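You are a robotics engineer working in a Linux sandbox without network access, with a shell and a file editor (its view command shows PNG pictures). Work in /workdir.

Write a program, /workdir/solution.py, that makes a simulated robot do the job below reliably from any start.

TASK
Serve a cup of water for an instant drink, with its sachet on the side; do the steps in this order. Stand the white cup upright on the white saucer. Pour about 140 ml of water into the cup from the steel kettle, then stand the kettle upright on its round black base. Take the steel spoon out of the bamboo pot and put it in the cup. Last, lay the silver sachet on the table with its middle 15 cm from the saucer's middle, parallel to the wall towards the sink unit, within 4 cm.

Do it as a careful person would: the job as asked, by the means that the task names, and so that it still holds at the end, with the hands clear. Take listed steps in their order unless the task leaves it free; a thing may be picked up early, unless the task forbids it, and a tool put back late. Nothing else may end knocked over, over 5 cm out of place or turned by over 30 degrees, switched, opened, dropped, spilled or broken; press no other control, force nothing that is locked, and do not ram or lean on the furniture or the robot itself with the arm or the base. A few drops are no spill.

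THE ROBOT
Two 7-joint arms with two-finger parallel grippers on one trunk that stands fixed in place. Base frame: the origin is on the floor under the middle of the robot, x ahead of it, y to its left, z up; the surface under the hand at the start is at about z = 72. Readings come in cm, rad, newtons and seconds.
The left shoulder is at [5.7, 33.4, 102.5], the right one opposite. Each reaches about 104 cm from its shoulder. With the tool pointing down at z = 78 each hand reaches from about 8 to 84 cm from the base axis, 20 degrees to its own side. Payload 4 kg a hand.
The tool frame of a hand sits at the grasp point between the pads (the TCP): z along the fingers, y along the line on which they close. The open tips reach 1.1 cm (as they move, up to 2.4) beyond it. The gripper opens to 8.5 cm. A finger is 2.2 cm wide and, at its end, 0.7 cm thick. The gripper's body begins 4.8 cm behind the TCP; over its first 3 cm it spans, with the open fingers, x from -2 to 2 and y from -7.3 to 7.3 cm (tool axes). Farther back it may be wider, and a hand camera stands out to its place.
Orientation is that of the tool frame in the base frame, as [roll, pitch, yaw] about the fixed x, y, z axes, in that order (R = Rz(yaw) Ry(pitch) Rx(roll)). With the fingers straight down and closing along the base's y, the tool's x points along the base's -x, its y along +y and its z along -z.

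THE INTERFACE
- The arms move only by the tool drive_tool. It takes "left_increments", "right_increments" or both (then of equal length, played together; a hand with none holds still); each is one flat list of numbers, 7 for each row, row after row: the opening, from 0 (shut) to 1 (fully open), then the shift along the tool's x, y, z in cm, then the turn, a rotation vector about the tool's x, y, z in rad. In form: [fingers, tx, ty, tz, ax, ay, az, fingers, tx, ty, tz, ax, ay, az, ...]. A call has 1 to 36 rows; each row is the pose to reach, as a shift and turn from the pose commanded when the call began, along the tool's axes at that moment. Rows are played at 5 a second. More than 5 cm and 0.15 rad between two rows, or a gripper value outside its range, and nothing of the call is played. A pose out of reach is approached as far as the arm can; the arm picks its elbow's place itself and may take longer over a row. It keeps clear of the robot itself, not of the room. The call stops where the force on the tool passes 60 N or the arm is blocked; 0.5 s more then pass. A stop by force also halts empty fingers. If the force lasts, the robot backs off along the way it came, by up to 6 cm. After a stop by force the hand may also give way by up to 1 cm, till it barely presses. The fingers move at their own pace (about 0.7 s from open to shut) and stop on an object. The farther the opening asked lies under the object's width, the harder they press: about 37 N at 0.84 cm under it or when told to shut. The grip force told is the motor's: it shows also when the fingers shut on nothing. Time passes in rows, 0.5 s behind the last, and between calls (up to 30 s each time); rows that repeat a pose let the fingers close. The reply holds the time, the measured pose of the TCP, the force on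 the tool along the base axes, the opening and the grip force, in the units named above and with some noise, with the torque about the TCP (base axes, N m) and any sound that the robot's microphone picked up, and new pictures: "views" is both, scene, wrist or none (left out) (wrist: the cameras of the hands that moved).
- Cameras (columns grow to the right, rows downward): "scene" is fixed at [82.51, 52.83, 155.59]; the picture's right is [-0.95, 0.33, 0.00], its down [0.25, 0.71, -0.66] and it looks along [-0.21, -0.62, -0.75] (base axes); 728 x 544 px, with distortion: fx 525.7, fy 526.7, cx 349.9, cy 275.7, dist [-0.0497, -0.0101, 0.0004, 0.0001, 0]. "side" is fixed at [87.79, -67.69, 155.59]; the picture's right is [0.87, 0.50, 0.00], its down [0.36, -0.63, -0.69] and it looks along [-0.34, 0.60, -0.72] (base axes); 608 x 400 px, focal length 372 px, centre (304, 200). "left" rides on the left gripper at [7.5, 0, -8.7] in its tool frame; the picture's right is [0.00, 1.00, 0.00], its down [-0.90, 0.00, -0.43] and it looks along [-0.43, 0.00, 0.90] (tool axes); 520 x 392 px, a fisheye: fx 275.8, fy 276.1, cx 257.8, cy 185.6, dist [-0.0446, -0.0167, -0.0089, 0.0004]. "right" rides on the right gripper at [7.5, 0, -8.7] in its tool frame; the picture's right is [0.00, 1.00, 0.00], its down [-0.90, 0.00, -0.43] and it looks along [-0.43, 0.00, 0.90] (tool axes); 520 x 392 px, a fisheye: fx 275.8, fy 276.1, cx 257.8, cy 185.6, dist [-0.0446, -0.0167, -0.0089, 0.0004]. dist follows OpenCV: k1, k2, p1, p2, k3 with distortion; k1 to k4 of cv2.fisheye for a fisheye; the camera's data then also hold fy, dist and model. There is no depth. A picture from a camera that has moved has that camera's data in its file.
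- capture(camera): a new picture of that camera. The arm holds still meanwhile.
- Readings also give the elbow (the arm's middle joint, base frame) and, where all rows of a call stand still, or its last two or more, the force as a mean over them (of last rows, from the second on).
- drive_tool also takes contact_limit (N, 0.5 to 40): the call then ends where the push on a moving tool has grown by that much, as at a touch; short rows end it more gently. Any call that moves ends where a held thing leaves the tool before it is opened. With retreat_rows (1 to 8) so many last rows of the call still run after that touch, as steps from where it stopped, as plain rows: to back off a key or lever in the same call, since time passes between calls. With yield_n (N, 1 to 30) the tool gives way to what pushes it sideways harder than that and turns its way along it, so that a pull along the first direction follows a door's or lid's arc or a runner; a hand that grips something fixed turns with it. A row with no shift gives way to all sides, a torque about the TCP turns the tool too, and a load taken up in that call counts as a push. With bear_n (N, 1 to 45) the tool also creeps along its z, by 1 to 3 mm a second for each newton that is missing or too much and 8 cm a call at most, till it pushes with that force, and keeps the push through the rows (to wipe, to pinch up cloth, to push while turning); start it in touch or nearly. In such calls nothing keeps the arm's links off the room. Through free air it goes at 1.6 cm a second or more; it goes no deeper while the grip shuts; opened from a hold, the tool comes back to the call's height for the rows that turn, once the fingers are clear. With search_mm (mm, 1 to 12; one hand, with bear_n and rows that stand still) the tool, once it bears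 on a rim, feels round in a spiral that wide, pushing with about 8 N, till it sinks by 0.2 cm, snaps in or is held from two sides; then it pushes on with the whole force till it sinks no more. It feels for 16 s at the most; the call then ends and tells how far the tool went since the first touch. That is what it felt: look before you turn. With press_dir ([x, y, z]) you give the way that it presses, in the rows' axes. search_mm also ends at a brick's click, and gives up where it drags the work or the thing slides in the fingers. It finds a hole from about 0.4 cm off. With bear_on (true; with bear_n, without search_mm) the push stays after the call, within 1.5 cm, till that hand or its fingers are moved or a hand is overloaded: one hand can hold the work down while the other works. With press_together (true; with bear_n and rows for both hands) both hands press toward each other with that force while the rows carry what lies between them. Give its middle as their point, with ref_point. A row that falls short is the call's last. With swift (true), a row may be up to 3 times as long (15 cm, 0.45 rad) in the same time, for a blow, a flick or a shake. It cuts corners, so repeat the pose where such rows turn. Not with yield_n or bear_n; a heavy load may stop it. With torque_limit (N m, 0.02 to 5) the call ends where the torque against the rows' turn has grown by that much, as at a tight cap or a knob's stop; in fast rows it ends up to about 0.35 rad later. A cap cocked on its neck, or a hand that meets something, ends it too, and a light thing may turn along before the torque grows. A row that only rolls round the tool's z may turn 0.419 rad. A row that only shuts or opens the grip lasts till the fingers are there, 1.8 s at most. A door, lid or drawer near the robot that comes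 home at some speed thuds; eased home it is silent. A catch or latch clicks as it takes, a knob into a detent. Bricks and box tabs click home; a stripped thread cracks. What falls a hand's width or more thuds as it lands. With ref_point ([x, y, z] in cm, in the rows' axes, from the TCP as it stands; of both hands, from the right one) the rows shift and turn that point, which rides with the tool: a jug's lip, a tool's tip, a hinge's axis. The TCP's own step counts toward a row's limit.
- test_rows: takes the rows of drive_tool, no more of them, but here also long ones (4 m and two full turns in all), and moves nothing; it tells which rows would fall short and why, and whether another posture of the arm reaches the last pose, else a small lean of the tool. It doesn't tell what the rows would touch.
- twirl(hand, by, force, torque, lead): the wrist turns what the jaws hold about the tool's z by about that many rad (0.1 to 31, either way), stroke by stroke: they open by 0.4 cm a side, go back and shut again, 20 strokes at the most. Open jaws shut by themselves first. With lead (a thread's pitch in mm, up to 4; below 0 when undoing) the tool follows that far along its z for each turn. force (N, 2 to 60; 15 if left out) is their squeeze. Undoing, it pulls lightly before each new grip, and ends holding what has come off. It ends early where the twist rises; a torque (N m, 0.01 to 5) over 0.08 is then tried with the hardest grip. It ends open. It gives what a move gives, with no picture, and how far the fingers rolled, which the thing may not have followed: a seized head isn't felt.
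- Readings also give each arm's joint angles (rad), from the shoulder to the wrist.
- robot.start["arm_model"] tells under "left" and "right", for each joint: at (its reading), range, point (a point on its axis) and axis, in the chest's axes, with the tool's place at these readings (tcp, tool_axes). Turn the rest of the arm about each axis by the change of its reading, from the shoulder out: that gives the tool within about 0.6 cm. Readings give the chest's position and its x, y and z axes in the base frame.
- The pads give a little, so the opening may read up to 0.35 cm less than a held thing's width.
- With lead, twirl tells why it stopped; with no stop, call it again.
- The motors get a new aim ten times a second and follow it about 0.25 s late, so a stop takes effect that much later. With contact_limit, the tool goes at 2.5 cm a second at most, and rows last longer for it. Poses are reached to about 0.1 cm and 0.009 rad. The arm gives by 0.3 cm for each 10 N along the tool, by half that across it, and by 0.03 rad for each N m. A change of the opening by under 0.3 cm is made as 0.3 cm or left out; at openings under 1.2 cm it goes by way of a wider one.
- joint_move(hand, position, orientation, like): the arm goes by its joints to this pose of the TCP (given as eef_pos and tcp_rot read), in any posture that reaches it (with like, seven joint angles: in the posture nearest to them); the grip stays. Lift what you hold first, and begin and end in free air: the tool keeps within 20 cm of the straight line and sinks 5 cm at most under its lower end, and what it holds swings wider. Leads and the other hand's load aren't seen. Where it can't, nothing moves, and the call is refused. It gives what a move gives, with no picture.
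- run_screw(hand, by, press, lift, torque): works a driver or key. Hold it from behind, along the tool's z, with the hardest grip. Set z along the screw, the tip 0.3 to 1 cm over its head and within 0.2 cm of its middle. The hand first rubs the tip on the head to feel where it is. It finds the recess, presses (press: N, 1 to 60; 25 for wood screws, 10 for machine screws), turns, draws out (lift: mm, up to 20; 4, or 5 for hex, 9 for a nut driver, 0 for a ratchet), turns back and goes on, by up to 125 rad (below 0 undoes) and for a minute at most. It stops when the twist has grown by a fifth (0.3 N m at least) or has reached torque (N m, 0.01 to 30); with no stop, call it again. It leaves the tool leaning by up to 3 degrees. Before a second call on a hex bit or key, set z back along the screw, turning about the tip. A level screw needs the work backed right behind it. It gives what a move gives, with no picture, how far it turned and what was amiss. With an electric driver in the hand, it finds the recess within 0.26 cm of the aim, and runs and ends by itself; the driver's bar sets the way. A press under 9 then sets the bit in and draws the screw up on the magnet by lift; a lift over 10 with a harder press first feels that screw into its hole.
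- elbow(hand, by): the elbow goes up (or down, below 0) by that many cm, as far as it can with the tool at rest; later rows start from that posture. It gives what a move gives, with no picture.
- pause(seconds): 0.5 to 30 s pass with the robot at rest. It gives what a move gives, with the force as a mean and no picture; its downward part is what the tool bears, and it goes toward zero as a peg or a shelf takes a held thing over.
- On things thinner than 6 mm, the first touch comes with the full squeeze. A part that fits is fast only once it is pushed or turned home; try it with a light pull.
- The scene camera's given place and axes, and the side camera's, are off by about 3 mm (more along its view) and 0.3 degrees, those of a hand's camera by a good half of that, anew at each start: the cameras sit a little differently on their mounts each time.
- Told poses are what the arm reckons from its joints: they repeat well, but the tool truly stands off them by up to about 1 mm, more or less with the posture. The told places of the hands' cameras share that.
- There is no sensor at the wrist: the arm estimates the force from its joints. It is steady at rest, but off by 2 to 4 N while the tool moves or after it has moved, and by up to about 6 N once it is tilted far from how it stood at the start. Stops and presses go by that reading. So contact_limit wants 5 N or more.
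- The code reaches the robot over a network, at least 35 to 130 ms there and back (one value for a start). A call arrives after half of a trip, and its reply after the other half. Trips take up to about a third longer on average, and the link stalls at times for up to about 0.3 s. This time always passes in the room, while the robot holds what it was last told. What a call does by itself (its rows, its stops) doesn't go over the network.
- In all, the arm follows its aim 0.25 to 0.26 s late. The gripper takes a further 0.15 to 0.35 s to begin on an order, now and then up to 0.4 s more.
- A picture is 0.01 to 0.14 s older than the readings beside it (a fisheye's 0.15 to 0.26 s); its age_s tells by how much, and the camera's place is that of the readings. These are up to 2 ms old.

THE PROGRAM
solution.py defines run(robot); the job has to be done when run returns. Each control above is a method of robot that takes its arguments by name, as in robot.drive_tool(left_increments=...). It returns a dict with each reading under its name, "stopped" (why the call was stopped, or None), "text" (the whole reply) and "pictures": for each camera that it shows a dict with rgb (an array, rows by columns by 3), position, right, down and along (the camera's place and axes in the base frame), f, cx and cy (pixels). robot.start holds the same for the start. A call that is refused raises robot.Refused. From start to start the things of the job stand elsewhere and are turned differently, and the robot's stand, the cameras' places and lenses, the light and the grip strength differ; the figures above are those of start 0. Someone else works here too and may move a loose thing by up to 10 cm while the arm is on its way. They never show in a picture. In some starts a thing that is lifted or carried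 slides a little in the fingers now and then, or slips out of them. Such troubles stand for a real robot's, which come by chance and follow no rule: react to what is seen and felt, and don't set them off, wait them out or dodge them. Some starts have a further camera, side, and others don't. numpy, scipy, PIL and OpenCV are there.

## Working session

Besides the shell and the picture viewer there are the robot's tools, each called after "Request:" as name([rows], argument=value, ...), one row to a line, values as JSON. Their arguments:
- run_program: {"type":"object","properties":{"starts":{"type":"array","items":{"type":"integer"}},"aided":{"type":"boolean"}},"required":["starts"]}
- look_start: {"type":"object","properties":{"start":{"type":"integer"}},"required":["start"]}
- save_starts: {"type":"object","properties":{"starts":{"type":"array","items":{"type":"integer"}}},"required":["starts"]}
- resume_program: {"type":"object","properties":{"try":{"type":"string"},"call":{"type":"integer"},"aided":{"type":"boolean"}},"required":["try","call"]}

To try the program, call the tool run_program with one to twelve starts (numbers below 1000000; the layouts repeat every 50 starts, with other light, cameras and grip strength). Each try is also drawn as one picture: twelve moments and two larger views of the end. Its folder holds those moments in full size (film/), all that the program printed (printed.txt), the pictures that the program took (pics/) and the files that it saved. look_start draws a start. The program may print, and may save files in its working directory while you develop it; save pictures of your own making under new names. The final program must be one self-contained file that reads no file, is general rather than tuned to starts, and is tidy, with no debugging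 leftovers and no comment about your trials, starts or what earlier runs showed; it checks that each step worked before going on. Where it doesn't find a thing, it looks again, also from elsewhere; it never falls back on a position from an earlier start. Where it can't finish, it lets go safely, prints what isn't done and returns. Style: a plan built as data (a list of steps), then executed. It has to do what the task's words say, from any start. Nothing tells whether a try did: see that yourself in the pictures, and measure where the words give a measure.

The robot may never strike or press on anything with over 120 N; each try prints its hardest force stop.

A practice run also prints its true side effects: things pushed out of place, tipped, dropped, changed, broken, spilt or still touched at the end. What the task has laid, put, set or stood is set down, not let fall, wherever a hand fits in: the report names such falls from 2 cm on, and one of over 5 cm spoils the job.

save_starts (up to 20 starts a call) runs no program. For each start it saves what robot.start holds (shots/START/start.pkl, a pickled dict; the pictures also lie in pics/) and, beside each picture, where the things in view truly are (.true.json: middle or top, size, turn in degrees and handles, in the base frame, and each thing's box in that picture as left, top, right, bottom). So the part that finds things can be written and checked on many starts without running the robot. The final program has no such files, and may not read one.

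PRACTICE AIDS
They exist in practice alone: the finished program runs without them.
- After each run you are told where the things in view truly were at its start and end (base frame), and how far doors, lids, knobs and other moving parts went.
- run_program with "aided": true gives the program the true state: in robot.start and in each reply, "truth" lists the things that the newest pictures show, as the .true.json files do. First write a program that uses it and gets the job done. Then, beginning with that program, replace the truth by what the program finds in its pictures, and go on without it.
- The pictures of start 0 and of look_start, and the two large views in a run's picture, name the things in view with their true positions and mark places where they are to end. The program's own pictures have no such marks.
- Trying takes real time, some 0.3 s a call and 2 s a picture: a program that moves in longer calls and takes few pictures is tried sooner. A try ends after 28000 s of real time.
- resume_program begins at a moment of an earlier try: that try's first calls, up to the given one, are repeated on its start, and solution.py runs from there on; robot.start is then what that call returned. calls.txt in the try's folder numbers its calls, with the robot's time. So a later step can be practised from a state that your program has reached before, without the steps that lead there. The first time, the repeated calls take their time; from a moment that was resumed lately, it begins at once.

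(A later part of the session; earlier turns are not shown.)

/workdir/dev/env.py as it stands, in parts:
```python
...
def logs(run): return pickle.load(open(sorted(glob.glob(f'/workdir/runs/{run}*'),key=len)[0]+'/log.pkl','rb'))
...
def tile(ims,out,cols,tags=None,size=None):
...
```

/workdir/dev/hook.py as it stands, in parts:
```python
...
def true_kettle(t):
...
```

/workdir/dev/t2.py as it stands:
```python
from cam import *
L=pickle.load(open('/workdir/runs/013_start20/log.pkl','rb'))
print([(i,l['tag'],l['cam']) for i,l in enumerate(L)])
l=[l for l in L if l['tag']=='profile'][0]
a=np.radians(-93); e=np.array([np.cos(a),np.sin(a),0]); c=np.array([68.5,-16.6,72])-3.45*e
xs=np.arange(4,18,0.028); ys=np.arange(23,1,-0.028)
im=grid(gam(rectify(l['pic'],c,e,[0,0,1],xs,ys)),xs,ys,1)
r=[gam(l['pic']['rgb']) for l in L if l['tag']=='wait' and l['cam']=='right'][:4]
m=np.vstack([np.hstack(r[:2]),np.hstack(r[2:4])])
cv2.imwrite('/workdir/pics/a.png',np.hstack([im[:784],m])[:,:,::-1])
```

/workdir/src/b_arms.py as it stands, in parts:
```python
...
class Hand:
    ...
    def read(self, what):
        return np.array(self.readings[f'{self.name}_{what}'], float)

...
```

```bash
cd /workdir && cat src/a_geometry.py src/c_vision.py
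```

```text
"""Serve a cup of water on its saucer, with a spoon in it and a drink sachet beside it.

Lengths are in cm and angles in rad. A pose is a pair (place, rotation matrix) in the base frame.
"""
from collections import namedtuple
from itertools import product

import cv2
import numpy as np
from scipy.spatial.transform import Rotation

TABLE = 72.0
TALLEST = 24.0  # nothing on the table stands higher
UP = np.array([0.0, 0.0, 1.0])
DEG = np.pi / 180


class Trouble(Exception):
    """A step could not go on as planned."""


# ---------------------------------------------------------------- geometry

def unit(v):
    return np.asarray(v, float) / np.linalg.norm(v)


def toward(heading):
    return np.array([np.cos(heading), np.sin(heading), 0.0])


def heading_of(v):
    return np.arctan2(v[1], v[0])


def wrap(angle):
    return (angle + np.pi) % (2 * np.pi) - np.pi


def apart(a, b):
    return np.hypot(a[0] - b[0], a[1] - b[1])


def turn(vector):
    return Rotation.from_rotvec(vector).as_matrix()


def turn_vector(matrix):
    return Rotation.from_matrix(matrix).as_rotvec()


def frame(z, x):
    """The rotation with this z axis, and its x axis as near to x as it can be."""
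    z = unit(z)
    x = unit(x - np.dot(x, z) * z)
    return np.column_stack([x, np.cross(z, x), z])


def compose(a, b):
    return a[0] + a[1] @ b[0], a[1] @ b[1]


def inverse(pose):
    return -pose[1].T @ pose[0], pose[1].T


def raised(pose, height):
    return pose[0] + height * UP, pose[1]


def backed(pose, length):
    return pose[0] - length * pose[1][:, 2], pose[1]


def steps_between(a, b, shift, angle):
    return max(1, int(np.ceil(max(np.linalg.norm(b[0] - a[0]) / shift,
                                  np.linalg.norm(turn_vector(a[1].T @ b[1])) / angle) - 1e-6)))


def between(a, b, count):
    """Even steps from pose a, which is left out, to pose b."""
    parts = np.arange(1, count + 1)[:, None] / count
    return list(zip(a[0] + parts * (b[0] - a[0]), a[1] @ turn(parts * turn_vector(a[1].T @ b[1]))))


# ---------------------------------------------------------------- seeing

Thing = namedtuple('Thing', 'place heading', defaults=[0.0])  # the middle of its foot, and the way its x axis points
# Points in a thing's frame where a cue holds. With normals they lie on an outline, outside which it does not hold.
Part = namedtuple('Part', 'cue weight points normals', defaults=[None])

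# Heights over the cup's foot, and its inner radius there.
CUP_INSIDE = np.array([[0.7, 2.8], [1.2, 3.0], [1.5, 3.25], [2.0, 3.5], [3.0, 3.85], [4.5, 4.12], [6.0, 4.25]])
# Points along the middle of the kettle's handle.
HANDLE = np.array([[13.4, 0, 8.6], [13.8, 0, 10.4], [13.9, 0, 12.2], [13.8, 0, 14], [13.5, 0, 16], [12.6, 0, 17.9]])


def ring(centre, radii, heights, angles):
    """Points on circles about an upright axis: one row for each radius and height, one column for each angle."""
    radii, heights = np.broadcast_arrays(radii, heights)
    outward = np.stack([np.cos(angles), np.sin(angles), 0 * angles], -1)
    return centre + radii[:, None, None] * outward + heights[:, None, None] * UP


def circle(radius, height, count=24):
    outward = ring(0, [1.0], [0.0], np.arange(count) * 2 * np.pi / count)[0]
    return radius * outward + height * UP, outward


def sides(*corners, count=8):
    """Points and normals along a line through the corners on a thing's left side, and along its mirror image."""
    corners = np.array(corners, float)
    at = np.linspace(0, len(corners) - 1, 2 * count + 1)[1::2]
    steps = np.diff(corners, axis=0)[at.astype(int)]
    points, normals = corners[at.astype(int)] + steps * (at % 1)[:, None], np.cross(UP, steps)
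    normals /= np.linalg.norm(normals, axis=1, keepdims=True)
    return np.vstack([points, points * [1, -1, 1]]), np.vstack([normals, normals * [1, -1, 1]])


# How each thing looks from above, and the kettle's handle from the side.
LOOKS = {
    'saucer': [Part('grey', 4, *circle(7.4, 1.8)), Part('pale', 1, circle(6, 1.4, 12)[0])],
    'cup': [Part('grey', 4, *circle(4.8, 5.8)), Part('pale', 1, circle(4.2, 5.8, 12)[0]),
            Part('grey', 1.5, *sides([5.4, 0.6, 4.9], [7.1, 0.6, 4.9], count=3))],
    'inside of the cup': [Part('grey', 1, circle(2.5, 5.8, 16)[0])],
    'rim': [Part(cue, weight, circle(radius, 0, 48)[0] @ turn([0, 2.5 * DEG, 0]) + 5.9 * UP)  # it may lean a little
            for cue, weight, radius in (('light', 2, 4.45), ('shade', 1, 3.98), ('shade', 1, 4.92))],
    'kettle': [Part('black', 3, *circle(5.75, 20.3)), Part('black', 0.5, circle(3, 20.6, 8)[0]),
               Part('black', 3.5, *sides([7, 1.6, 20.6], [12.6, 1.6, 20.6], count=5)),
               Part('black', 1.5, *sides([-8, 0.4, 19.9], [-5.3, 2.6, 20.1], count=3))],
    'switch': [Part('red', 1, np.array([[11.25, 0, 22.2]]))],
    'handle': [Part('dark', 3, HANDLE), Part('bare', 2, HANDLE + [2.6, 0, 0.7])],
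    'base': [Part('black', 4, *circle(9.5, 1.5)), Part('black', 1, circle(4.5, 1.6, 8)[0])],
    'pot': [Part('dark', 4, *circle(3.55, 10)), Part('dark', 1, circle(1.5, 10, 8)[0])],
    'mug': [Part('green', 1, circle(3.2, height, 8)[0]) for height in (2, 5)] + [Part('pale', 2, *circle(3.85, 9.5))],
    'sachet': [Part('pale', 0.5, *circle(3.9, 0.5)), Part('pale', 1, circle(1.8, 0.8, 8)[0]),
               Part('pale', 4, *sides([-3.25, 0, 0.5], [-3.25, 4.1, 0.5], [0, 4.1, 0.5], [3.25, 4.1, 0.5],
                                      [3.25, 0, 0.5], count=12))],
    'leaning spoon': [Part('bare', 1, *sides([-2.8, 0.75, 1.0], [2.2, 0.3, 8.5])),
                      Part('grey', 1, *sides([5.2, 1.8, 12.8], [6.2, 1.4, 14.4], [6.8, 0, 15.1], count=4))],
    'spoon': [Part('grey', 1, *sides([-8.6, 0.7, 0.4], [2.6, 0.3, 1], count=10)),
              Part('grey', 1, *sides([3.2, 0.5, 1], [4.4, 1.5, 1], [6, 1.8, 1], [7.8, 1.3, 1], [8.8, 0, 1], count=8))],
    'stirring spoon': [Part('grey', 1, *sides([7.6, 0.55, 8.4], [11.6, 0.7, 11.1]))],
}
ROUND = ('saucer', 'base', 'pot', 'mug')
DARK_CUES = ('black', 'dark', 'grey')


class Picture:
    """A hand camera's picture, and cues from -1 to 1 that tell the things from the wooden table."""

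    def __init__(self, data, tool, opening):
        self.data = data
        self.rgb = np.asarray(data['rgb'], np.float32)
        self.eye = np.array(data['position'], float)
        self.axes = np.array([data['right'], data['down'], data['along']], float)
        self.clear = self.beside_fingers(tool, opening)
        red, green, blue = np.moveaxis(cv2.GaussianBlur(self.rgb, (0, 0), 0.8) + 5, -1, 0)
        warm, tint, light = np.log(red / blue), np.log(green / red), red + green + blue
        lit = self.clear & (light > 0.6 * np.median(light[self.clear]))
        wood = lit & (warm > np.percentile(warm[lit], 80) - 0.2)
        warm, tint, light = warm - np.median(warm[wood]), tint - np.median(tint[wood]), light / np.median(light[wood])
        grey, bright = (-0.29 - warm) / 0.12, np.log(light / cv2.GaussianBlur(light, (0, 0), 5)) / 0.05
        cues = {'wood': np.minimum(-grey, (light - 0.3) / 0.1), 'grey': grey, 'light': bright, 'shade': -bright,
                'pale': np.minimum(np.minimum(grey, (light - 0.42) / 0.12), (0.3 - tint) / 0.08),
                'black': np.minimum(grey + 1, (0.55 - light) / 0.2), 'dark': (0.5 - light) / 0.15,
                'bare': (light - 0.2) / 0.1, 'green': np.minimum((tint - 0.35) / 0.1, (light - 0.2) / 0.1),
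                'red': np.minimum((-0.4 - tint) / 0.1, (light - 0.15) / 0.1)}
        self.cues = {name: (np.clip(cue, -1, 1) * self.clear).astype(np.float32) for name, cue in cues.items()}

    def beside_fingers(self, tool, opening):
        """The pixels that show the room, not the gripper or the lens's dark corners."""
        height, width = self.rgb.shape[:2]
        half, tip = opening / 2, 2.7 - 1.3 * opening / OPEN
        side = np.array([[2, 1, -4.2], [-1.3, half - 0.4, -2], [-1.3, half - 0.4, tip], [1.5, half - 0.4, tip],
                         [1.5, half + 1.4, tip], [1.8, half + 2.6, -1.5], [2.5, 8.5, -4.5]])
        line = self.project(tool[0] + np.vstack([side[::-1] * [1, -1, 1], side]) @ tool[1].T)
        clear = cv2.circle(np.zeros((height, width), np.uint8), (width // 2, height // 2), int(0.5 * width), 1, -1)
        return cv2.fillPoly(clear, [np.vstack([[0, height], line, [width, height]]).astype(np.int32)], 0) > 0

    def hide(self, foot, radius, height, cues=None):
        """Draw no conclusions from the part of the picture that an upright cylinder covers."""
        points = ring(foot, [radius], [0, height], np.arange(12) * 30 * DEG).reshape(-1, 3)
        hull = cv2.convexHull(self.project(points).astype(np.int32))
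        for name in cues or self.cues:
            cv2.fillConvexPoly(self.cues[name], hull, 0)

    def project(self, points):
        x, y, z = np.moveaxis((points - self.eye) @ self.axes.T, -1, 0)
        aside = np.hypot(x, y) + 1e-9
        angle = np.minimum(np.arctan2(aside, z), 1.35)
        scale = angle * np.polyval([*self.data['dist'][::-1], 1], angle ** 2) / aside
        lens = self.data
        return np.stack([lens['cx'] + lens['f'] * x * scale, lens['cy'] + lens['fy'] * y * scale], -1)

    def sample(self, image, points):
        """The image's values at a two-dimensional array of points; 0 outside it."""
        return cv2.remap(image, self.project(points).astype(np.float32), None, cv2.INTER_LINEAR)

    def match(self, parts, places, headings, margin):
        """How well a thing at each of these places, so turned, agrees with the picture: from -1 to 1."""
        cos, sin = np.cos(headings)[:, None], np.sin(headings)[:, None]

        def mean(cue, points):
            x, y, z = points.T
            there = places[:, None] + np.stack([cos * x - sin * y, sin * x + cos * y, z + 0 * cos], -1)
            return self.sample(self.cues[cue], there).mean(1)

        scores = [mean(cue, points) if normals is None else
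                  (mean(cue, points - margin * normals) - mean(cue, points + margin * normals)) / 2
                  for cue, _, points, normals in parts]
        return np.average(scores, 0, [part.weight for part in parts])


def agreement(pictures, parts, places, headings, margin):
    return sum(np.maximum(picture.match(parts, places, headings, margin), 0) ** 3 for picture in pictures) ** (1 / 3)


def spread(shifts, angles):
    x, y, angle = (part.ravel() for part in np.meshgrid(shifts, shifts, angles))
    return np.c_[x, y, 0 * x], angle


def around(place, reach, step):
    return place + spread(np.arange(-reach, reach + step / 2, step), [0])[0]


def refine(pictures, look, guess):
    """The best match close to the guess, in ever finer steps: (thing, how well it agrees)."""
    (place, heading), steps = guess, np.arange(-3, 4)
    for step, margin, angle in ((0.45, 0.6, 0.09), (0.2, 0.35, 0.04), (0.07, 0.2, 0.012)):
        shifts, angles = spread(steps * step, [0] if look in ROUND else steps * angle)
        scores = agreement(pictures, LOOKS[look], place + shifts, heading + angles, margin)
        best = scores >= scores.max() - 0.004
        place, heading = place + shifts[best].mean(0), heading + angles[best].mean()
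    return Thing(place, wrap(heading)), agreement(pictures, LOOKS[look], place[None], np.array([heading]), 0.45)[0]


def search(pictures, look, places):
    """The best match near any of these places, turned whichever way: (thing, how well it agrees)."""
    parts, turns = LOOKS[look], np.zeros(1) if look in ROUND else np.arange(24) * 15 * DEG
    if 'spoon' not in look:  # the other things' first two parts are round, which narrows the places down quickly
        places = places[np.argsort(-agreement(pictures, parts[:2], places, np.zeros(len(places)), 1.0))[:40]]
    scores = np.array([agreement(pictures, parts, places, np.full(len(places), heading), 0.9) for heading in turns])
    found = []
    for _ in range(3):
        row, column = np.unravel_index(np.argmax(scores), scores.shape)
        found.append(refine(pictures, look, Thing(places[column], turns[row])))
        scores[np.ix_(np.abs(wrap(turns - turns[row])) < 0.6, np.linalg.norm(places - places[column], axis=1) < 3)] = 0
    return max(found, key=lambda match: match[1])


def table_span(pictures):
    """The x of the table's front edge and of the wall behind it."""
    xs, ys = np.arange(5, 135, 0.5), np.arange(-45, 40, 2.0)
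    grid = np.stack(np.broadcast_arrays(xs[:, None], ys, TABLE), -1)
    wood = np.max([picture.sample(picture.cues['wood'], grid) for picture in pictures], 0)
    inside = np.cumsum((wood > 0.3).mean(1) - 0.35)
    wall = int(np.argmax(inside))
    return xs[np.argmin(inside[:wall + 1])], xs[wall]


def water_in(picture, cup):
    """The millilitres in the cup, from the line round its far wall below which the wall looks less red."""
    heights = np.arange(CUP_INSIDE[0, 0], 5.75, 0.05)
    radii = np.interp(heights, *CUP_INSIDE.T)
    wall = ring(cup, radii, heights, heading_of(cup - picture.eye) + np.linspace(-1.3, 1.3, 78))
    strips = picture.sample(picture.rgb, wall).reshape(len(heights), -1, 6, 3).mean(2) + 5
    rise = cv2.filter2D(np.log(strips) @ [1.05, -0.5, -0.5], -1, np.r_[[-1] * 6, 0, [1] * 6][:, None] / 6)
    light = strips[heights > 1.7].mean((0, 2))  # the line fades in the shade
    score = np.average(np.clip(rise, -0.02, 0.08), 1, light ** 4) * (heights > 1.4) * (heights < 5.4)
    line = int(np.argmax(score))
    return float(np.sum(np.pi * radii[:line + 1] ** 2) * 0.05) if score[line] > 0.021 else 0.0
```

```bash
cd /workdir && cat src/b_arms.py
```

```text
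# ---------------------------------------------------------------- arms

OPEN = 8.5
CAMERA = (np.array([7.5, 0.0, -8.7]), frame([-0.43, 0.0, 0.903], np.array([1.0, 0.0, 0.0])))
# Balls (x, y, z, radius) round the gripper's body, its camera and the wrist, in the tool frame.
WRIST_BALLS = np.array([[0, 0, -7.5, 2.9], [0, 0, -11.5, 4.3], [0, 0, -16, 4.7], [0, 0, -21, 4.7],
                        [0, 0, -26, 4.9], [0, 0, -31, 5.3], [7.3, 0, -10.2, 2.7], [-5, 0, -11, 2.5],
                        [6, 2.2, -17.5, 2.6], [6, -2.2, -17.5, 2.6]])
# Upright cylinders (x, y, radius, top) round the robot's own stand.
STAND = [(0, 0, 4, 200), (6, 33, 5.5, 108), (6, -33, 5.5, 108)] + [(4, y, 13, 74) for y in range(-36, 37, 9)]
SHELF = (23, 133)  # how far the wall shelf stands out, and the height of its underside
EASY_TORQUE = 33  # N m; with a tenth more the shoulder gives way
HOME = np.array([-1.0, 0.4, -0.9, 1.55, 0.35, 1.4, 1.3])  # joint angles with the hand high and to its own side
USUAL_JOINTS = [-1.6, 0.1, -2.0, 0.8, -1.0, 0.8, -2.7], [0.6, 1.8, 0.6, 2.0, 1.0, 1.8, 2.7]  # from, to

Way = namedtuple('Way', 'cost poses label', defaults=[None])


def fingertip(opening):
    """How far the fingers' ends reach beyond the TCP."""
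    return 2.35 - 1.25 * (opening / OPEN) ** 2.5


def finger_balls(opening):
    half = opening / 2
    side = [[0, half + 0.4, 0.6, 1.2], [0, half + 0.8, -1.5, 1.4], [0, half + 1.4, -3.8, 1.7],
            [0, 3.6 + 0.35 * half, -6.5, 2.1]]
    return np.vstack([side, np.multiply(side, [1, -1, 1, 1])])


def gap_to(posts, centres, radii):
    """The least gap between upright cylinders (x, y, radius, top) and each set of balls."""
    x, y, radius, top = np.array(posts, float).T
    side, above = np.hypot(centres[..., :1] - x, centres[..., 1:2] - y) - radius, centres[..., 2:] - top
    gap = np.hypot(np.maximum(side, 0), np.maximum(above, 0)) + np.minimum(np.maximum(side, above), 0)
    return (gap - radii[:, None]).min((1, 2))


class Chain:
    """Kinematics of one arm, for many postures at once."""

    def __init__(self, start, name):
        model, chest = start['arm_model'][name], np.array(start['chest position'])
        self.zero = np.array(model['at'])
        self.points = np.array(model['point']) + chest
        self.axes = np.array([unit(axis) for axis in model['axis']])
        self.tcp = np.array(model['tcp']) + chest
        self.tool = Rotation.from_matrix(np.transpose(model['tool_axes'])).as_matrix()
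        self.low, self.high = np.array(model['range']).T
        self.low[[1, 3]] = -0.6, 0.25  # keep away from leaning back and from a straight elbow

    def forward(self, q):
        """Tool places and rotations, and the joints' points and axes."""
        rot, shift = np.tile(np.eye(3), (len(q), 1, 1)), np.zeros((len(q), 3))
        points, axes = np.empty((len(q), 7, 3)), np.empty((len(q), 7, 3))
        for i in range(7):
            points[:, i], axes[:, i] = rot @ self.points[i] + shift, rot @ self.axes[i]
            rot = rot @ turn(np.outer(q[:, i] - self.zero[i], self.axes[i]))
            shift = points[:, i] - rot @ self.points[i]
        return rot @ self.tcp + shift, rot @ self.tool, points, axes

    def approach(self, q, place, rot, rounds):
        """Least-motion steps toward a pose, as the arm's controller takes them; also the miss in cm."""
        for left in range(rounds, -1, -1):
            at, facing, points, axes = self.forward(q)
            error = np.hstack([(place - at) / 100, turn_vector(rot @ facing.transpose(0, 2, 1))])
            if not left:
                return q, np.linalg.norm(error * [100, 100, 100, 30, 30, 30], axis=1)
            jac = np.concatenate([np.cross(axes, at[:, None] - points) / 100, axes], 2)
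            for _ in range(2):
                gram = jac.transpose(0, 2, 1) @ jac + 2e-4 * np.eye(6)
                step = (jac @ np.linalg.solve(gram, error[..., None]))[..., 0]
                jac[((q <= self.low) & (step < 0)) | ((q >= self.high) & (step > 0))] = 0
            q = np.clip(q + step / np.maximum(1, np.abs(step).max(1, keepdims=True) / 0.4), self.low, self.high)

    def strain(self, q, weight):
        """The torque in N m on the shoulder from the arm itself and a weight (x, y, z, kg) in the tool frame."""
        at, facing, points, axes = self.forward(q)
        masses = [(1.92, points[:, 3]), (2.1, points[:, 5]), (1.07, at), (weight[3], at + facing @ weight[:3])]
        moment = sum(kilos * (place - points[:, 1]) for kilos, place in masses)
        return 0.0981 * np.abs(np.cross(moment, axes[:, 1])[:, 2])

    def balls(self, q, on_tool):
        """Centres and radii of balls round the arm (the upper arm's come first) and round on_tool."""
        at, facing, points, _ = self.forward(q)
        parts = np.linspace(0, 1, 5)[None, :, None]
        shoulder, elbow, wrist = (points[:, i, None] for i in (1, 3, 5))
        links = [(shoulder + parts * (elbow - shoulder))[:, 2:], (elbow + parts * (wrist - elbow))[:, 1:4]]
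        tool = at[:, None] + on_tool[:, :3] @ facing.transpose(0, 2, 1)
        return np.concatenate(links + [tool], 1), np.r_[[5.5] * 3, [5.0] * 3, on_tool[:, 3]]


class Hand:
    """One arm with its gripper and camera: plans ways through the room and drives along them."""

    def __init__(self, robot, name, readings, room):
        self.robot, self.name, self.readings, self.room = robot, name, readings, room
        self.chain = Chain(robot.start, name)
        self.random = np.random.default_rng(0)
        self.other = None
        self.load = np.zeros((0, 4))
        self.asked, self.aim, self.taken_at = OPEN, self.pose, None

    def read(self, what):
        return np.array(self.readings[f'{self.name}_{what}'], float)

    @property
    def pose(self):
        return self.read('eef_pos'), Rotation.from_euler('xyz', self.read('tcp_rot')).as_matrix()

    @property
    def joints(self):
        return self.read('joint angles')

    @property
    def opening(self):
        return float(self.read('opening'))

    def call(self, control, **arguments):
        try:
            reply = getattr(self.robot, control)(**arguments)
        except self.robot.Refused as refusal:
            raise Trouble(f'{control} was refused: {refusal}') from None
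        self.readings.update(reply)
        return reply

    def look(self):
        return Picture(self.call('capture', camera=self.name)['pictures'][self.name], self.pose, self.opening)

    # planning

    def clearance(self, q, near=(), taken=None, opening=OPEN, load=None):
        """The least gap to the room and the rest of the robot.

        Fingers and load may touch the things named in near, and the thing named by taken is left out.
        """
        load = self.load if load is None else load
        centres, radii = self.chain.balls(q, np.vstack([WRIST_BALLS, finger_balls(opening), load]))
        body = 6 + len(WRIST_BALLS)
        gaps = [gap_to(STAND, centres[:, 3:], radii[3:]) - 1, self.room.gap(centres, radii, (taken, *near)),
                self.room.gap(centres[:, :body], radii[:body], [taken]),
                (centres[..., 2] - radii)[:, :body if near or taken else None].min(1) - self.room.floor]
        theirs, sizes = self.other.chain.balls(self.other.joints[None],
                                               np.vstack([WRIST_BALLS, finger_balls(OPEN), self.other.load]))
        squares = (centres ** 2).sum(2)[..., None] + (theirs[0] ** 2).sum(1) - 2 * centres @ theirs[0].T
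        gaps.append((np.sqrt(np.maximum(squares, 0)) - radii[:, None] - sizes).min((1, 2)) - 3)
        return np.min(gaps, 0)

    def rate(self, q, paths, burden=None, **room):
        """Follow paths (as many poses each) from the postures q: the cost of each, infinite if it can't be done.

        A burden is a pair: the index of a pose, and the weight that the arm has to hold up there.
        """
        counts = [max(steps_between(path[i], path[i + 1], 6, 0.25) for path in paths) for i in range(len(paths[0]) - 1)]
        fine = [[path[0]] + [pose for i, n in enumerate(counts) for pose in between(path[i], path[i + 1], n)]
                for path in paths]
        each = len(q) // len(paths)
        miss, strain, gap, margin, wrist = (np.full(len(q), value) for value in (0, 0, np.inf, np.inf, np.inf))
        for index, poses in enumerate(zip(*fine)):
            place, rot = (np.repeat(part, each, 0) for part in zip(*poses))
            q, error = self.chain.approach(q, place, rot, 3)
            miss, gap = np.maximum(miss, error), np.minimum(gap, self.clearance(q, **room))
            margin = np.c_[margin, q - self.chain.low, self.chain.high - q].min(1)
            wrist = np.minimum(wrist, q[:, 5])
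            if burden and index == np.cumsum([0] + counts)[burden[0]]:
                strain = self.chain.strain(q, burden[1])
        cost = (0.5 * np.maximum(0, 3 - gap) ** 2 + 25 * np.maximum(0, 0.3 - margin) ** 2
                + 6 * np.clip(0.5 - wrist, 0, 1) + 0.5 * np.maximum(0, strain - EASY_TORQUE) ** 2)
        return np.where((miss < 0.3) & (gap > 0.2), cost, np.inf)

    def rank(self, ways, **room):
        """Triples (cost, way, first posture) of the ways that the arm can follow, the best first."""
        ways = [way for way in ways if np.isfinite(way.cost)]
        if not ways:
            return []
        tries = max(6, 240 // len(ways))
        seeds = self.random.uniform(*USUAL_JOINTS, (len(ways), tries, 7))
        seeds[:, 0] = self.joints
        place, rot = (np.repeat(part, tries, 0) for part in zip(*(way.poses[0] for way in ways)))
        q = self.chain.approach(np.clip(seeds.reshape(-1, 7), self.chain.low, self.chain.high), place, rot, 25)[0]
        cost = self.rate(q, [way.poses for way in ways], **room) + np.repeat([way.cost for way in ways], tries)
        cost += 0.25 * np.linalg.norm(q - self.joints, axis=1)
        return [(cost[i], ways[i // tries], q[i]) for i in np.argsort(cost) if np.isfinite(cost[i])]

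    def route(self, goal):
        """Postures that lead to the goal along clear straight lines in joint space, or None."""
        start = self.joints
        need = min(2.0, self.clearance(np.array([start, goal])).min() - 0.3)
        parts = np.linspace(0, 1, 16)[:, None]
        detours = self.random.normal(0, 1, (150, 7)) * self.random.uniform(0.1, 0.7, (150, 1))
        vias = np.clip((start + goal) / 2 + detours, self.chain.low + 0.1, self.chain.high - 0.1)
        vias = sorted(vias, key=lambda via: np.linalg.norm(via - start) + np.linalg.norm(goal - via))
        for via in [(start + goal) / 2] + vias:
            line = np.vstack([start + parts * (via - start), via + parts * (goal - via)])
            if self.clearance(line).min() > need:
                return [via, goal]
        return None

    def begin(self, ways, **room):
        """Go by the joints to the first pose of the best way, and return that way."""
        for _, way, q in self.rank(ways, **room)[:6]:
            route = self.route(q)
            if route:
                self.travel(route)
                self.follow([way.poses[0]])
                return way
        raise Trouble(f'the {self.name} arm finds no clear way')

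    def choose(self, ways, **room):
        """The best of the ways that lead on from the present pose."""
        costs = self.rate(np.tile(self.joints, (len(ways), 1)), [[self.aim] + way.poses for way in ways], **room)
        costs += [way.cost for way in ways]
        if not np.isfinite(costs.min()):
            raise Trouble(f'the {self.name} arm finds no clear way on')
        return ways[int(np.argmin(costs))]

    # moving

    def set_joints(self, q):
        place, rot = (part[0] for part in self.chain.forward(q[None])[:2])
        reply = self.call('joint_move', hand=self.name, position=place.tolist(), like=q.tolist(),
                          orientation=Rotation.from_matrix(rot).as_euler('xyz').tolist())
        self.aim = self.pose
        if reply['stopped']:
            raise Trouble(f'the {self.name} arm was stopped on its way')

    def travel(self, route):
        """Drive the tool along the route if the arm would keep near its postures, else move the joints themselves."""
        ends = [self.joints] + route
        line = np.vstack([np.linspace(a, b, 2 + int(np.abs(b - a).max() / 0.05))[1:] for a, b in zip(ends, route)])
        poses, kept = list(zip(*self.chain.forward(line)[:2])), [self.aim]
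        for pose, then in zip(poses, poses[1:]):
            if steps_between(kept[-1], then, 4.5, 0.14) > 1:
                kept.append(pose)
        kept = kept[1:] + poses[-1:]
        track = [(self.joints[None], [0])]
        for pose in kept:
            track.append(self.chain.approach(track[-1][0], *pose, 4))
        track, miss = (np.concatenate(part) for part in zip(*track))
        smooth = miss.max() < 0.5 and np.abs(np.diff(track, axis=0)).max() < 0.4
        if (smooth and np.abs(track[-1] - route[-1]).max() < 0.7
                and self.clearance(track).min() > min(1.5, self.clearance(line).min() - 0.3)):
            self.follow(kept, 4.6, 0.145)
            route = route[-1:]
        for goal in route:
            change = np.abs(goal - self.joints).max()
            if change > 0.15:
                for q in np.linspace(self.joints, goal, 2 + int(change))[1:]:
                    self.set_joints(q)

    def drive(self, rows, **options):
        """Play rows (pose, opening) in one call. Returns why it stopped, or None."""
        to_tool, numbers = inverse(self.aim), []
        for pose, opening in rows:
            shift, rot = compose(to_tool, pose)
            numbers += [min(1.0, max(0.0, opening / OPEN)), *shift, *turn_vector(rot)]
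        options[f'{self.name}_increments'] = [float(number) for number in numbers]
        stopped = self.call('drive_tool', **options)['stopped']
        self.aim, self.asked = rows[-1]
        if stopped or steps_between(self.aim, self.pose, 1.2, 0.15) > 1:
            self.aim = self.pose
            return stopped or 'fell short'
        return None

    def rows(self, poses, shift, angle, opening=None):
        opening = self.asked if opening is None else opening
        return [(pose, opening) for a, b in zip([self.aim] + poses, poses)
                for pose in between(a, b, steps_between(a, b, shift, angle))]

    def follow(self, poses, shift=3.0, angle=0.1, opening=None):
        """Move the tool through the poses, in steps of at most shift and angle."""
        rows = self.rows(poses, shift, angle, opening)
        for first in range(0, len(rows), 36):
            stopped = self.drive(rows[first:first + 36])
            if stopped:
                raise Trouble(f'{self.name} hand: {stopped}')

    def feel(self, pose, shift, limit=6):
        """Move gently toward the pose, reckoned from where the tool truly is. True if something was touched."""
        self.aim = self.pose
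        return bool(self.drive(self.rows([pose], shift, 0.04)[:36], contact_limit=limit))

    def enclose(self, pose):
        """Bring the open fingers round a thing."""
        if self.feel(pose, 0.8, 8) and np.linalg.norm(self.pose[0] - pose[0]) > 0.5:
            raise Trouble(f'the {self.name} fingers met something')

    def grip(self, opening):
        """Move the fingers alone. A stop halts them, so the order is then given once more."""
        if self.drive([(self.aim, opening)]):
            self.drive([(self.aim, opening)])

    def squeeze(self, opening, thinnest, thickest):
        self.grip(opening)
        if not thinnest < self.opening < thickest or self.read('gripper_force') < 2:
            raise Trouble(f'the {self.name} fingers closed to {self.opening:.1f} cm')
        self.taken_at = self.aim

    def release(self, opening):
        self.grip(opening)
        self.taken_at = None

    def let_go(self):
        """Put what the fingers still hold back where they took it, and draw the hand away."""
        if self.taken_at and self.opening > 0.25 and self.read('gripper_force') > 1:
            lift = max(2.0, self.aim[0][2] - self.taken_at[0][2])
            self.follow([raised(self.aim, 1), raised(self.taken_at, lift + 1), raised(self.taken_at, 2)], 2)
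            self.feel(self.taken_at, 0.3)
        self.release(min(OPEN, self.opening + 2))
        if self.aim[0][2] < TABLE + TALLEST:
            self.drive(self.rows([backed(self.aim, 7), raised(backed(self.aim, 7), 4)], 1.5, 0.1))

    def go_home(self):
        if np.abs(self.joints - HOME).max() < 0.2:
            return
        route = self.route(HOME)
        if not route:
            raise Trouble(f'the {self.name} arm finds no clear way home')
        self.travel(route)
```

```bash
cd /workdir && cat dev/hook.py dev/build.sh dev/env.py; cat /tmp/t2.py; cat dev/steps
```

```text
import pickle, time, traceback
LOG=[]
NAMES={'cup':'cup','saucer':'saucer','kettle':'electric kettle','base':'kettle base','sachet':'drink sachet','pot':'bamboo pot','spoon':'spoon'}
def truth(rep):
    t=rep.get('truth') or []
    if isinstance(t,dict): t=t['things']
    return {a['name']:a for a in t}
Hand.wait=lambda s,t:s.call('pause',seconds=float(t))
def true_thing(T,name):
    a=T.get(NAMES.get(name))
    if a is None: return None
    c=np.array(a.get('centre',a.get('top')),float); h=a['yaw']*DEG
    c=c-{'cup':1.35,'kettle':3.45}.get(name,0)*toward(h)
    c[2]=a['foot_top_z'][0] if name in('cup','kettle') else TABLE
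    return Thing(c,h)
def true_kettle(t):
    K=t['electric kettle']
    pts=[(K['centre'],[3.45,0,10.9]),(K['handles'][0],[13.92,0,12.5])]
    if 'kettle lid' in t: pts+=[(t['kettle lid']['centre'],[-0.05,0,20.6]),(t['kettle lid']['pivot'],[6.3,0,20.6])]
    if 'kettle switch' in t: pts+=[(t['kettle switch']['centre'],[10.6,0,21.7])]
    if len(pts)<3: return None
    A=np.array([p[0] for p in pts],float); B=np.array([p[1] for p in pts],float)
    Rk=Rotation.align_vectors(A-A.mean(0),B-B.mean(0))[0].as_matrix()
    return A.mean(0)-Rk@B.mean(0),Rk
_call=Hand.call
TAG=['']; QUIET=True
def call(self,control,**kw):
    rep=_call(self,control,**kw)
    if control=='capture' and 'pictures' in rep:
        pic=rep['pictures'][kw['camera']]
        LOG.append(dict(tag=TAG[0],cam=kw['camera'],pic=pic,truth=truth(rep),state={k:v for k,v in self.readings.items() if k not in('pictures','arm_model','truth','text')}))
    if 'text' in rep:
        r=self.readings; n=self.name
        open('trace.txt','a').write('%.1f %s %s %s p%s F%s M%s g%.2f/%.0f %s\n'%(r['clock'],TAG[0],n[0],control[:5],r[n+'_eef_pos'],r[n+'_force'],r[n+'_moment'],r[n+'_opening'],r[n+'_gripper_force'],rep['text'].split('chest axes')[-1].split(']]')[-1].replace('\n',' | ')[:300]))
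    if rep.get('stopped') and not QUIET: print('   stop',self.name,TAG[0],rep['stopped'][:90])
    return rep
Hand.call=call
def true_sight(T,name):
    if name=='sachet' and 'drink sachet' in T:
        a=true_thing(T,name); return Thing(a.place+0.6*toward(a.heading+np.pi/2),a.heading)
    if name=='spoon' and name in T: return Thing(on_table(T[name]['centre']),T[name]['yaw']*DEG)
    if name=='leaning spoon' and 'spoon' in T: return Thing(on_table(T['spoon']['centre'])-1.7*toward(T['spoon']['yaw']*DEG),T['spoon']['yaw']*DEG)
    return true_thing(T,name)
class DevJob(Job):
    verbose=True
    def sight(self,picture,name,*a,**k):
        global search
        _s=search; got=[]
        def spy(*x): got.append(_s(*x)); return got[-1]
        search=spy
        try: r=Job0.sight(self,picture,name,*a,**k)
        finally: search=_s
        LOG[-1]['tag']=name; LOG[-1]['things']={k:tuple(v) for k,v in self.things.items()}; t=true_sight(LOG[-1]['truth'],name); b,sc=got[0]
        e=(apart(b.place,t.place),abs(wrap(2*(b.heading-t.heading)))/2/DEG*(name not in ROUND)) if t else (-1,0)
        if sc<k.get('least',0.55)+0.1 or e[0]>0.6 or e[1]>5 or r>1.5: print('  see#%d %s off %.1f sc %.2f err %.1f %.0f'%(len(LOG)-1,name,r,sc,*e))
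        return r
    def find_rim(self,picture):
        r=Job0.find_rim(self,picture); LOG[-1]['tag']='rim'; LOG[-1]['things']={k:tuple(v) for k,v in self.things.items()}; t=true_thing(LOG[-1]['truth'],'cup')
        if not r or t and apart(t.place,self.things['cup'].place)>0.4: print('  rim#%d'%(len(LOG)-1),r,t and self.things['cup'].place-t.place)
        return r
    def confirm(self,hand,name,look=None,least=0.5):
        m=Picture.match; got=[]
        def spy(*a): got.append(m(*a)); return got[-1]
        Picture.match=spy
        try: Job0.confirm(self,hand,name,look,least)
        finally:
            Picture.match=m
            if got:
                LOG[-1]['tag']='held '+name; LOG[-1]['things']={k:tuple(v) for k,v in self.things.items()}; t=true_sight(LOG[-1]['truth'],name)
                e=apart(t.place,self.things[name].place) if t else -1
                if got[0].max()<1.4*least or e>0.6: print('  held#%d %s %.2f err %.1f'%(len(LOG)-1,look or name,got[0].max(),e))
    def cup_is_filled(self):
        r=Job0.cup_is_filled(self); print('  filled',r,WLOG); WLOG.clear(); return r
    def kettle_is_on_base(self):
        r=Job0.kettle_is_on_base(self); T=LOG[-1]['truth']; k=true_kettle(T); print('  on base %.2f'%apart(self.things['kettle'].place,self.things['base'].place),k and ((k[0]-on_table(self.things['base'].place,BASE_TOP)).round(1),'tilt %.1f'%(np.arccos(k[1][2,2])/DEG))); return r
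    def fill(self,tilt_to):
        self.note('pinch'); TAG[0]='fill'; Job0.fill(self,tilt_to); TAG[0]='back'; print('  water from %.1f deg:'%(53+0.8*WLOG.count('0')),' '.join(w for w in WLOG if w!='0')); WLOG.clear()
    def note(self,tag):
        if not self.verbose: return
        h=self.right; h.call('capture',camera=h.name); LOG[-1]['tag']=tag; T=LOG[-1]['truth']
        k=true_kettle(T) if 'electric kettle' in T else None
        if k is None: return
        want=compose(h.aim,inverse(self.hold)); e=turn_vector(want[1].T@k[1])/DEG
        tilt=np.arccos(k[1][2,2])/DEG; d=compose(k,(SPOUT,np.eye(3)))[0]-compose(want,(SPOUT,np.eye(3)))[0]
        print('  %s r%.0f t%.1f y%.0f sp %s g%.1f/%.0f'%(tag,e[0],-e[1],e[2],d.round(1),h.opening,h.read('gripper_force')))
    def set_kettle_down(self,way):
        q=self.right.joints[None]
        for p0,p1 in zip([self.right.aim]+way.poses[:1],way.poses[:2]):
            for p in between(p0,p1,12): q=self.right.chain.approach(q,*p,3)[0]
        k=inverse(handle_hold()); st=self.right.chain.strain(q,np.r_[k[0]+k[1]@KETTLE_MIDDLE,KETTLE_KILOS])[0]
        if way.label.place[2]>73: print('  land d%.0f h%.0f side%.0f c%.1f strain %.1f'%(apart(self.things['base'].place,[5.7,-33.4]),way.label.heading/DEG,heading_of(way.label.place-self.things['base'].place)/DEG%360,way.cost,st),end=' ')
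        print('F%.0f'%self.right.read('force')[2],end=' '); Job0.set_kettle_down(self,way)
    def juggle(self):
        h=self.left; f=Hand.follow
        def follow(poses,*a,**k):
            if h.taken_at and len(poses)==3:
                for i in range(4):
                    try: f(h,poses[:2],*a,**k); f(h,poses[:1],*a,**k)
                    except Trouble: print('  lost in round',i,'at',h.pose[0]); raise
                h.look(); t=LOG[-1]['truth'].get('spoon'); print('  held 4 rounds g%.2f/%.0f'%(h.opening,h.read('gripper_force')),t and compose(inverse(h.pose),(np.array(t['centre']),np.eye(3)))[0].round(1))
            f(h,poses,*a,**k)
        h.follow=follow
    def direct(self):
        hand=self.use(self.right); base=on_table(self.measure(hand,'base').place,BASE_TOP)
        self.move_kettle([landing(Thing(base,h),6) for h in np.arange(90,181,10)*DEG])
    def foot(self):
        hand=self.right; self.kettle_is_on_base(); base=self.things['base'].place
        for slant,dist in ((0.75,30),(1.1,24)):
            try: hand.begin(views_of(base+2*UP,dist,[slant]))
            except Trouble as e: print(slant,e); continue
            hand.look(); LOG[-1]['tag']='foot'; LOG[-1]['things']={k:tuple(v) for k,v in self.things.items()}
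    def misput(self):
        for d,a,blind in ((7.5,320,1),(10,20,1),(6,100,1),(9,70,1)):
            at=self.cup_is_at_saucer; si=self.sight
            def fake():
                r=at(); s=self.things['saucer']; self.things['saucer']=Thing(s.place+d*toward(a*DEG))
                if blind: self.sight=lambda p,n,**k: 0 if n=='saucer' else si(p,n,**k)
                return r
            self.cup_is_at_saucer=fake
            try: self.cup_to_saucer()
            except Trouble as e: print('T',e); self.let_go()
            del self.cup_is_at_saucer; self.__dict__.pop('sight',None)
            ok=self.cup_is_on_saucer(); T=LOG[-1]['truth']; print('misput',d,blind,ok,'off %.1f tilt'%apart(true_thing(T,'cup').place,true_thing(T,'saucer').place),T['cup']['tilt'],T['saucer']['centre'])
            if not ok: print(' redo',carry_out(self,PLAN[2]),LOG[-1]['truth']['cup']['tilt'],LOG[-1]['truth']['cup']['yaw'],LOG[-1]['truth']['saucer']['centre'])
    def crush(self):
        def lay(hand,poses):
            hand.follow([raised(poses[1],2)]); hand.enclose(poses[1])
            for o in CRUSH:
                hand.grip(7); hand.grip(o); hand.wait(0.5); print('%.1f:%.2f/%.1f'%(o,hand.opening,hand.read('gripper_force')),end=' ')
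            hand.grip(OPEN); hand.follow([poses[0]])
        self.lay_sachet=lay; self.move_sachet([self.measure_sachet().place])
    def dump(self):
        hand=self.use(self.left); cup=self.things['cup']; ways=[]
        for side in cup.heading + np.arange(70, 291, 27.5) * DEG:
            for flip in (0,1):
                take=compose(pose_of(Thing(cup.place, side + np.pi / 2)), pinch([0, -4.45, 6], 0, flip, 0.7, 2.1))
                for sg in (1,-1):
                    ways.append(Way(0,[raised(take,12),take,raised(take,18),(take[0]+18*UP,turn(sg*115*DEG*toward(side+np.pi/2))@take[1])]))
        w=hand.begin(ways,near=['cup','saucer'],opening=3.5).poses
        hand.follow([w[1]],1.5,opening=3.5); hand.grip(0); hand.follow(w[2:],1.5,0.06); hand.wait(3)
CRUSH=(5.2,0)
Job0=Job; WLOG=[]; _water_in=water_in
def water_in(*a):
    w=_water_in(*a); WLOG.append('%.0f'%w); return w
_run=run
def dev_run(robot,steps,cls=DevJob):
    """steps: digits = plan steps, words = methods"""
    job=cls(robot); ok=True
    try:
        for s in steps:
            TAG[0]=s
            if s.isdigit():
                st=PLAN[int(s)]; st=st._replace(actions=[getattr(cls,a.__name__) for a in st.actions],check=getattr(cls,st.check.__name__))
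                if not carry_out(job,st): raise Trouble('step failed')
                continue
            r=getattr(job,s)()
            if r is not None and not r: print(s,r)
    except Trouble as e: print('TROUBLE in',s,e); ok=False
    except Exception: traceback.print_exc(file=__import__('sys').stdout); ok=False
    if LOG: pickle.dump(LOG,open('log.pkl','wb'))
    return job,ok
#!/bin/bash
# dev/build.sh step step ...  -> aided development build
cd /workdir; cat src/[a-d]*.py dev/hook.py > solution.py
echo "np.set_printoptions(precision=2,suppress=True,linewidth=200)
def run(robot):
    dev_run(robot,'$*'.split())" >> solution.py
import sys,glob,json,pickle,time
src=''.join(open(f).read() for f in sorted(glob.glob('/workdir/src/[a-d]*.py')))+open('/workdir/dev/hook.py').read()
exec(compile(src,'all','exec'))
np.set_printoptions(precision=2,suppress=True,linewidth=200)
def logs(run): return pickle.load(open(sorted(glob.glob(f'/workdir/runs/{run}*'),key=len)[0]+'/log.pkl','rb'))
def shots(i):
    s=pickle.load(open(f'/workdir/shots/{i}/start.pkl','rb')); T={}
    for f in glob.glob(f'/workdir/shots/{i}/pics/*.true.json'):
        for t in json.load(open(f))['things']: T[t['name']]=t
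    return s,T
def tile(ims,out,cols,tags=None,size=None):
    r=[]
    for i,im in enumerate(ims):
        im=np.clip(np.nan_to_num(im),0,255).astype(np.uint8)
        im=np.ascontiguousarray(im[:,:,::-1] if im.ndim==3 else np.dstack([im]*3))
        if size: im=cv2.resize(im,size,interpolation=cv2.INTER_AREA if size[0]<im.shape[1] else cv2.INTER_CUBIC)
        if tags: cv2.putText(im,str(tags[i]),(3,13),0,0.45,(0,255,255),1)
        r.append(im)
    while len(r)%cols: r.append(r[0]*0)
    cv2.imwrite(out,np.vstack([np.hstack(r[i:i+cols]) for i in range(0,len(r),cols)]))
def pic_of(l):
    st=l['state']; h=l['cam']
    return Picture(l['pic'],(np.array(st[h+'_eef_pos']),Rotation.from_euler('xyz',st[h+'_tcp_rot']).as_matrix()),st[h+'_opening'])
def start_pics(s): return [pic_of(dict(state=s,cam=h,pic=s['pictures'][h])) for h in ('left','right')]
def true_all(T):
    t=T['pale worktable top']; t=np.array(t.get('top',t.get('centre')))
    D={n:true_thing(T,n) for n in ('saucer','cup','kettle','base','sachet')}
    if D['sachet']: D['sachet']=Thing(D['sachet'].place+0.6*toward(D['sachet'].heading+np.pi/2),D['sachet'].heading)
    D['pot']=Thing(t+[2.3,29,0]); D['mug']=Thing(t+[15.3,-38,0]); return D,t
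exec(open('/workdir/dev/env.py').read())
def arc(r,z,half,count=24):
    o=ring(0,[1.0],[0.0],np.linspace(-half,half,count))[0]; return r*o+z*UP,o
L=logs('041_start83'); F=[l for l in L if l['tag']=='foot']; P=[pic_of(l) for l in F]
b=np.array(F[0]['truth']['kettle base']['centre']); b[2]=72
for name,rs,zs in (('foot',np.arange(7.4,8.7,0.1),np.arange(3.2,5.2,0.1)),('base',np.arange(9,10,0.1),np.arange(-0.3,1.2,0.1))):
    R=[]
    for r in rs:
        for z in zs:
            pts,o=arc(r,z,1.15 if name=='foot' else 1.3); part=[Part('black',1,pts,o*0+UP if name=='foot' else o)]
            R.append((np.mean([p.match(part,b[None],np.array([heading_of(p.eye-b)]),0.15)[0] for p in P]),r,z))
    print(name,np.array(sorted(R)[::-1][:5]).round(2).tolist())
0 1 2 3 4 5 6 withdraw
```

```bash
cd /workdir && export OMP_NUM_THREADS=1 && cat > /tmp/t3.py <<'E'
exec(open('/workdir/dev/env.py').read())
ims=[];tags=[]
for s in (53,58,59,94,82,88,83):
    L=logs(f'041_start{s}')
    for l in L:
        if l['tag']=='foot':
            ims.append(l['pic']['rgb']); tags.append(s)
            k=true_kettle(l['truth']); b=l['truth'].get('kettle base')
            print(s,np.array(l['pic']['position']).round(0),k and k[0].round(1),b and b['centre'],b and b.get('size'), b and b.get('foot_top_z'))
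tile(ims,'/tmp/v.png',4,tags,(390,294))
E
python3 /tmp/t3.py; cat runs/041_start59/printed.txt
```

```text
53 [ 84. -38.  96.] [ 92.9 -21.3  74.6] [93.7, -20.6, 73.2] [18.7, 18.7, 2.5] [72.0, 74.5]
53 [ 75. -31.  85.] [ 92.9 -21.3  74.6] [93.7, -20.6, 73.2] [18.7, 18.7, 2.5] [72.0, 74.5]
58 [ 76. -40.  96.] [ 93.1 -30.   74.4] [93.4, -29.9, 73.6] [18.7, 18.7, 2.5] [71.8, 75.4]
59 [ 79. -37.  96.] [ 95.7 -27.7  74.4] [98.3, -28.7, 73.2] [18.7, 18.7, 2.5] [72.0, 74.5]
94 [ 78. -13.  96.] [ 97.7 -14.2  74.6] [98.2, -13.3, 73.2] [18.7, 18.7, 2.5] [72.0, 74.5]
94 [ 80. -24.  85.] [ 97.7 -14.2  74.6] [98.2, -13.3, 73.2] [18.7, 18.7, 2.5] [72.0, 74.5]
82 [ 76. -40.  96.] [ 93.4 -30.   74.6] [93.5, -29.9, 73.8] [18.7, 18.7, 2.5] [71.8, 75.8]
82 [ 75. -40.  85.] [ 93.4 -30.   74.6] [93.5, -29.9, 73.8] [18.7, 18.7, 2.5] [71.8, 75.8]
88 [ 83. -33.  96.] [100.5 -23.6  74.5] [100.9, -22.7, 73.2] [18.7, 18.7, 2.5] [72.0, 74.5]
83 [ 81. -27.  96.] [ 98.8 -16.9  73.6] [98.9, -16.6, 73.2] [18.7, 18.7, 2.5] [72.0, 74.5]
83 [ 78. -17.  85.] [ 98.8 -16.9  73.6] [98.9, -16.6, 73.2] [18.7, 18.7, 2.5] [72.0, 74.5]
  land d91 h130 side0 c0.0 strain 36.1 F-18   see#14 kettle off 2.4 sc 0.76 err 0.4 1
  on base 2.45 (array([-1. , -0.9,  0.8]), 'tilt 4.0')
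1.1 the right arm finds no clear way
```

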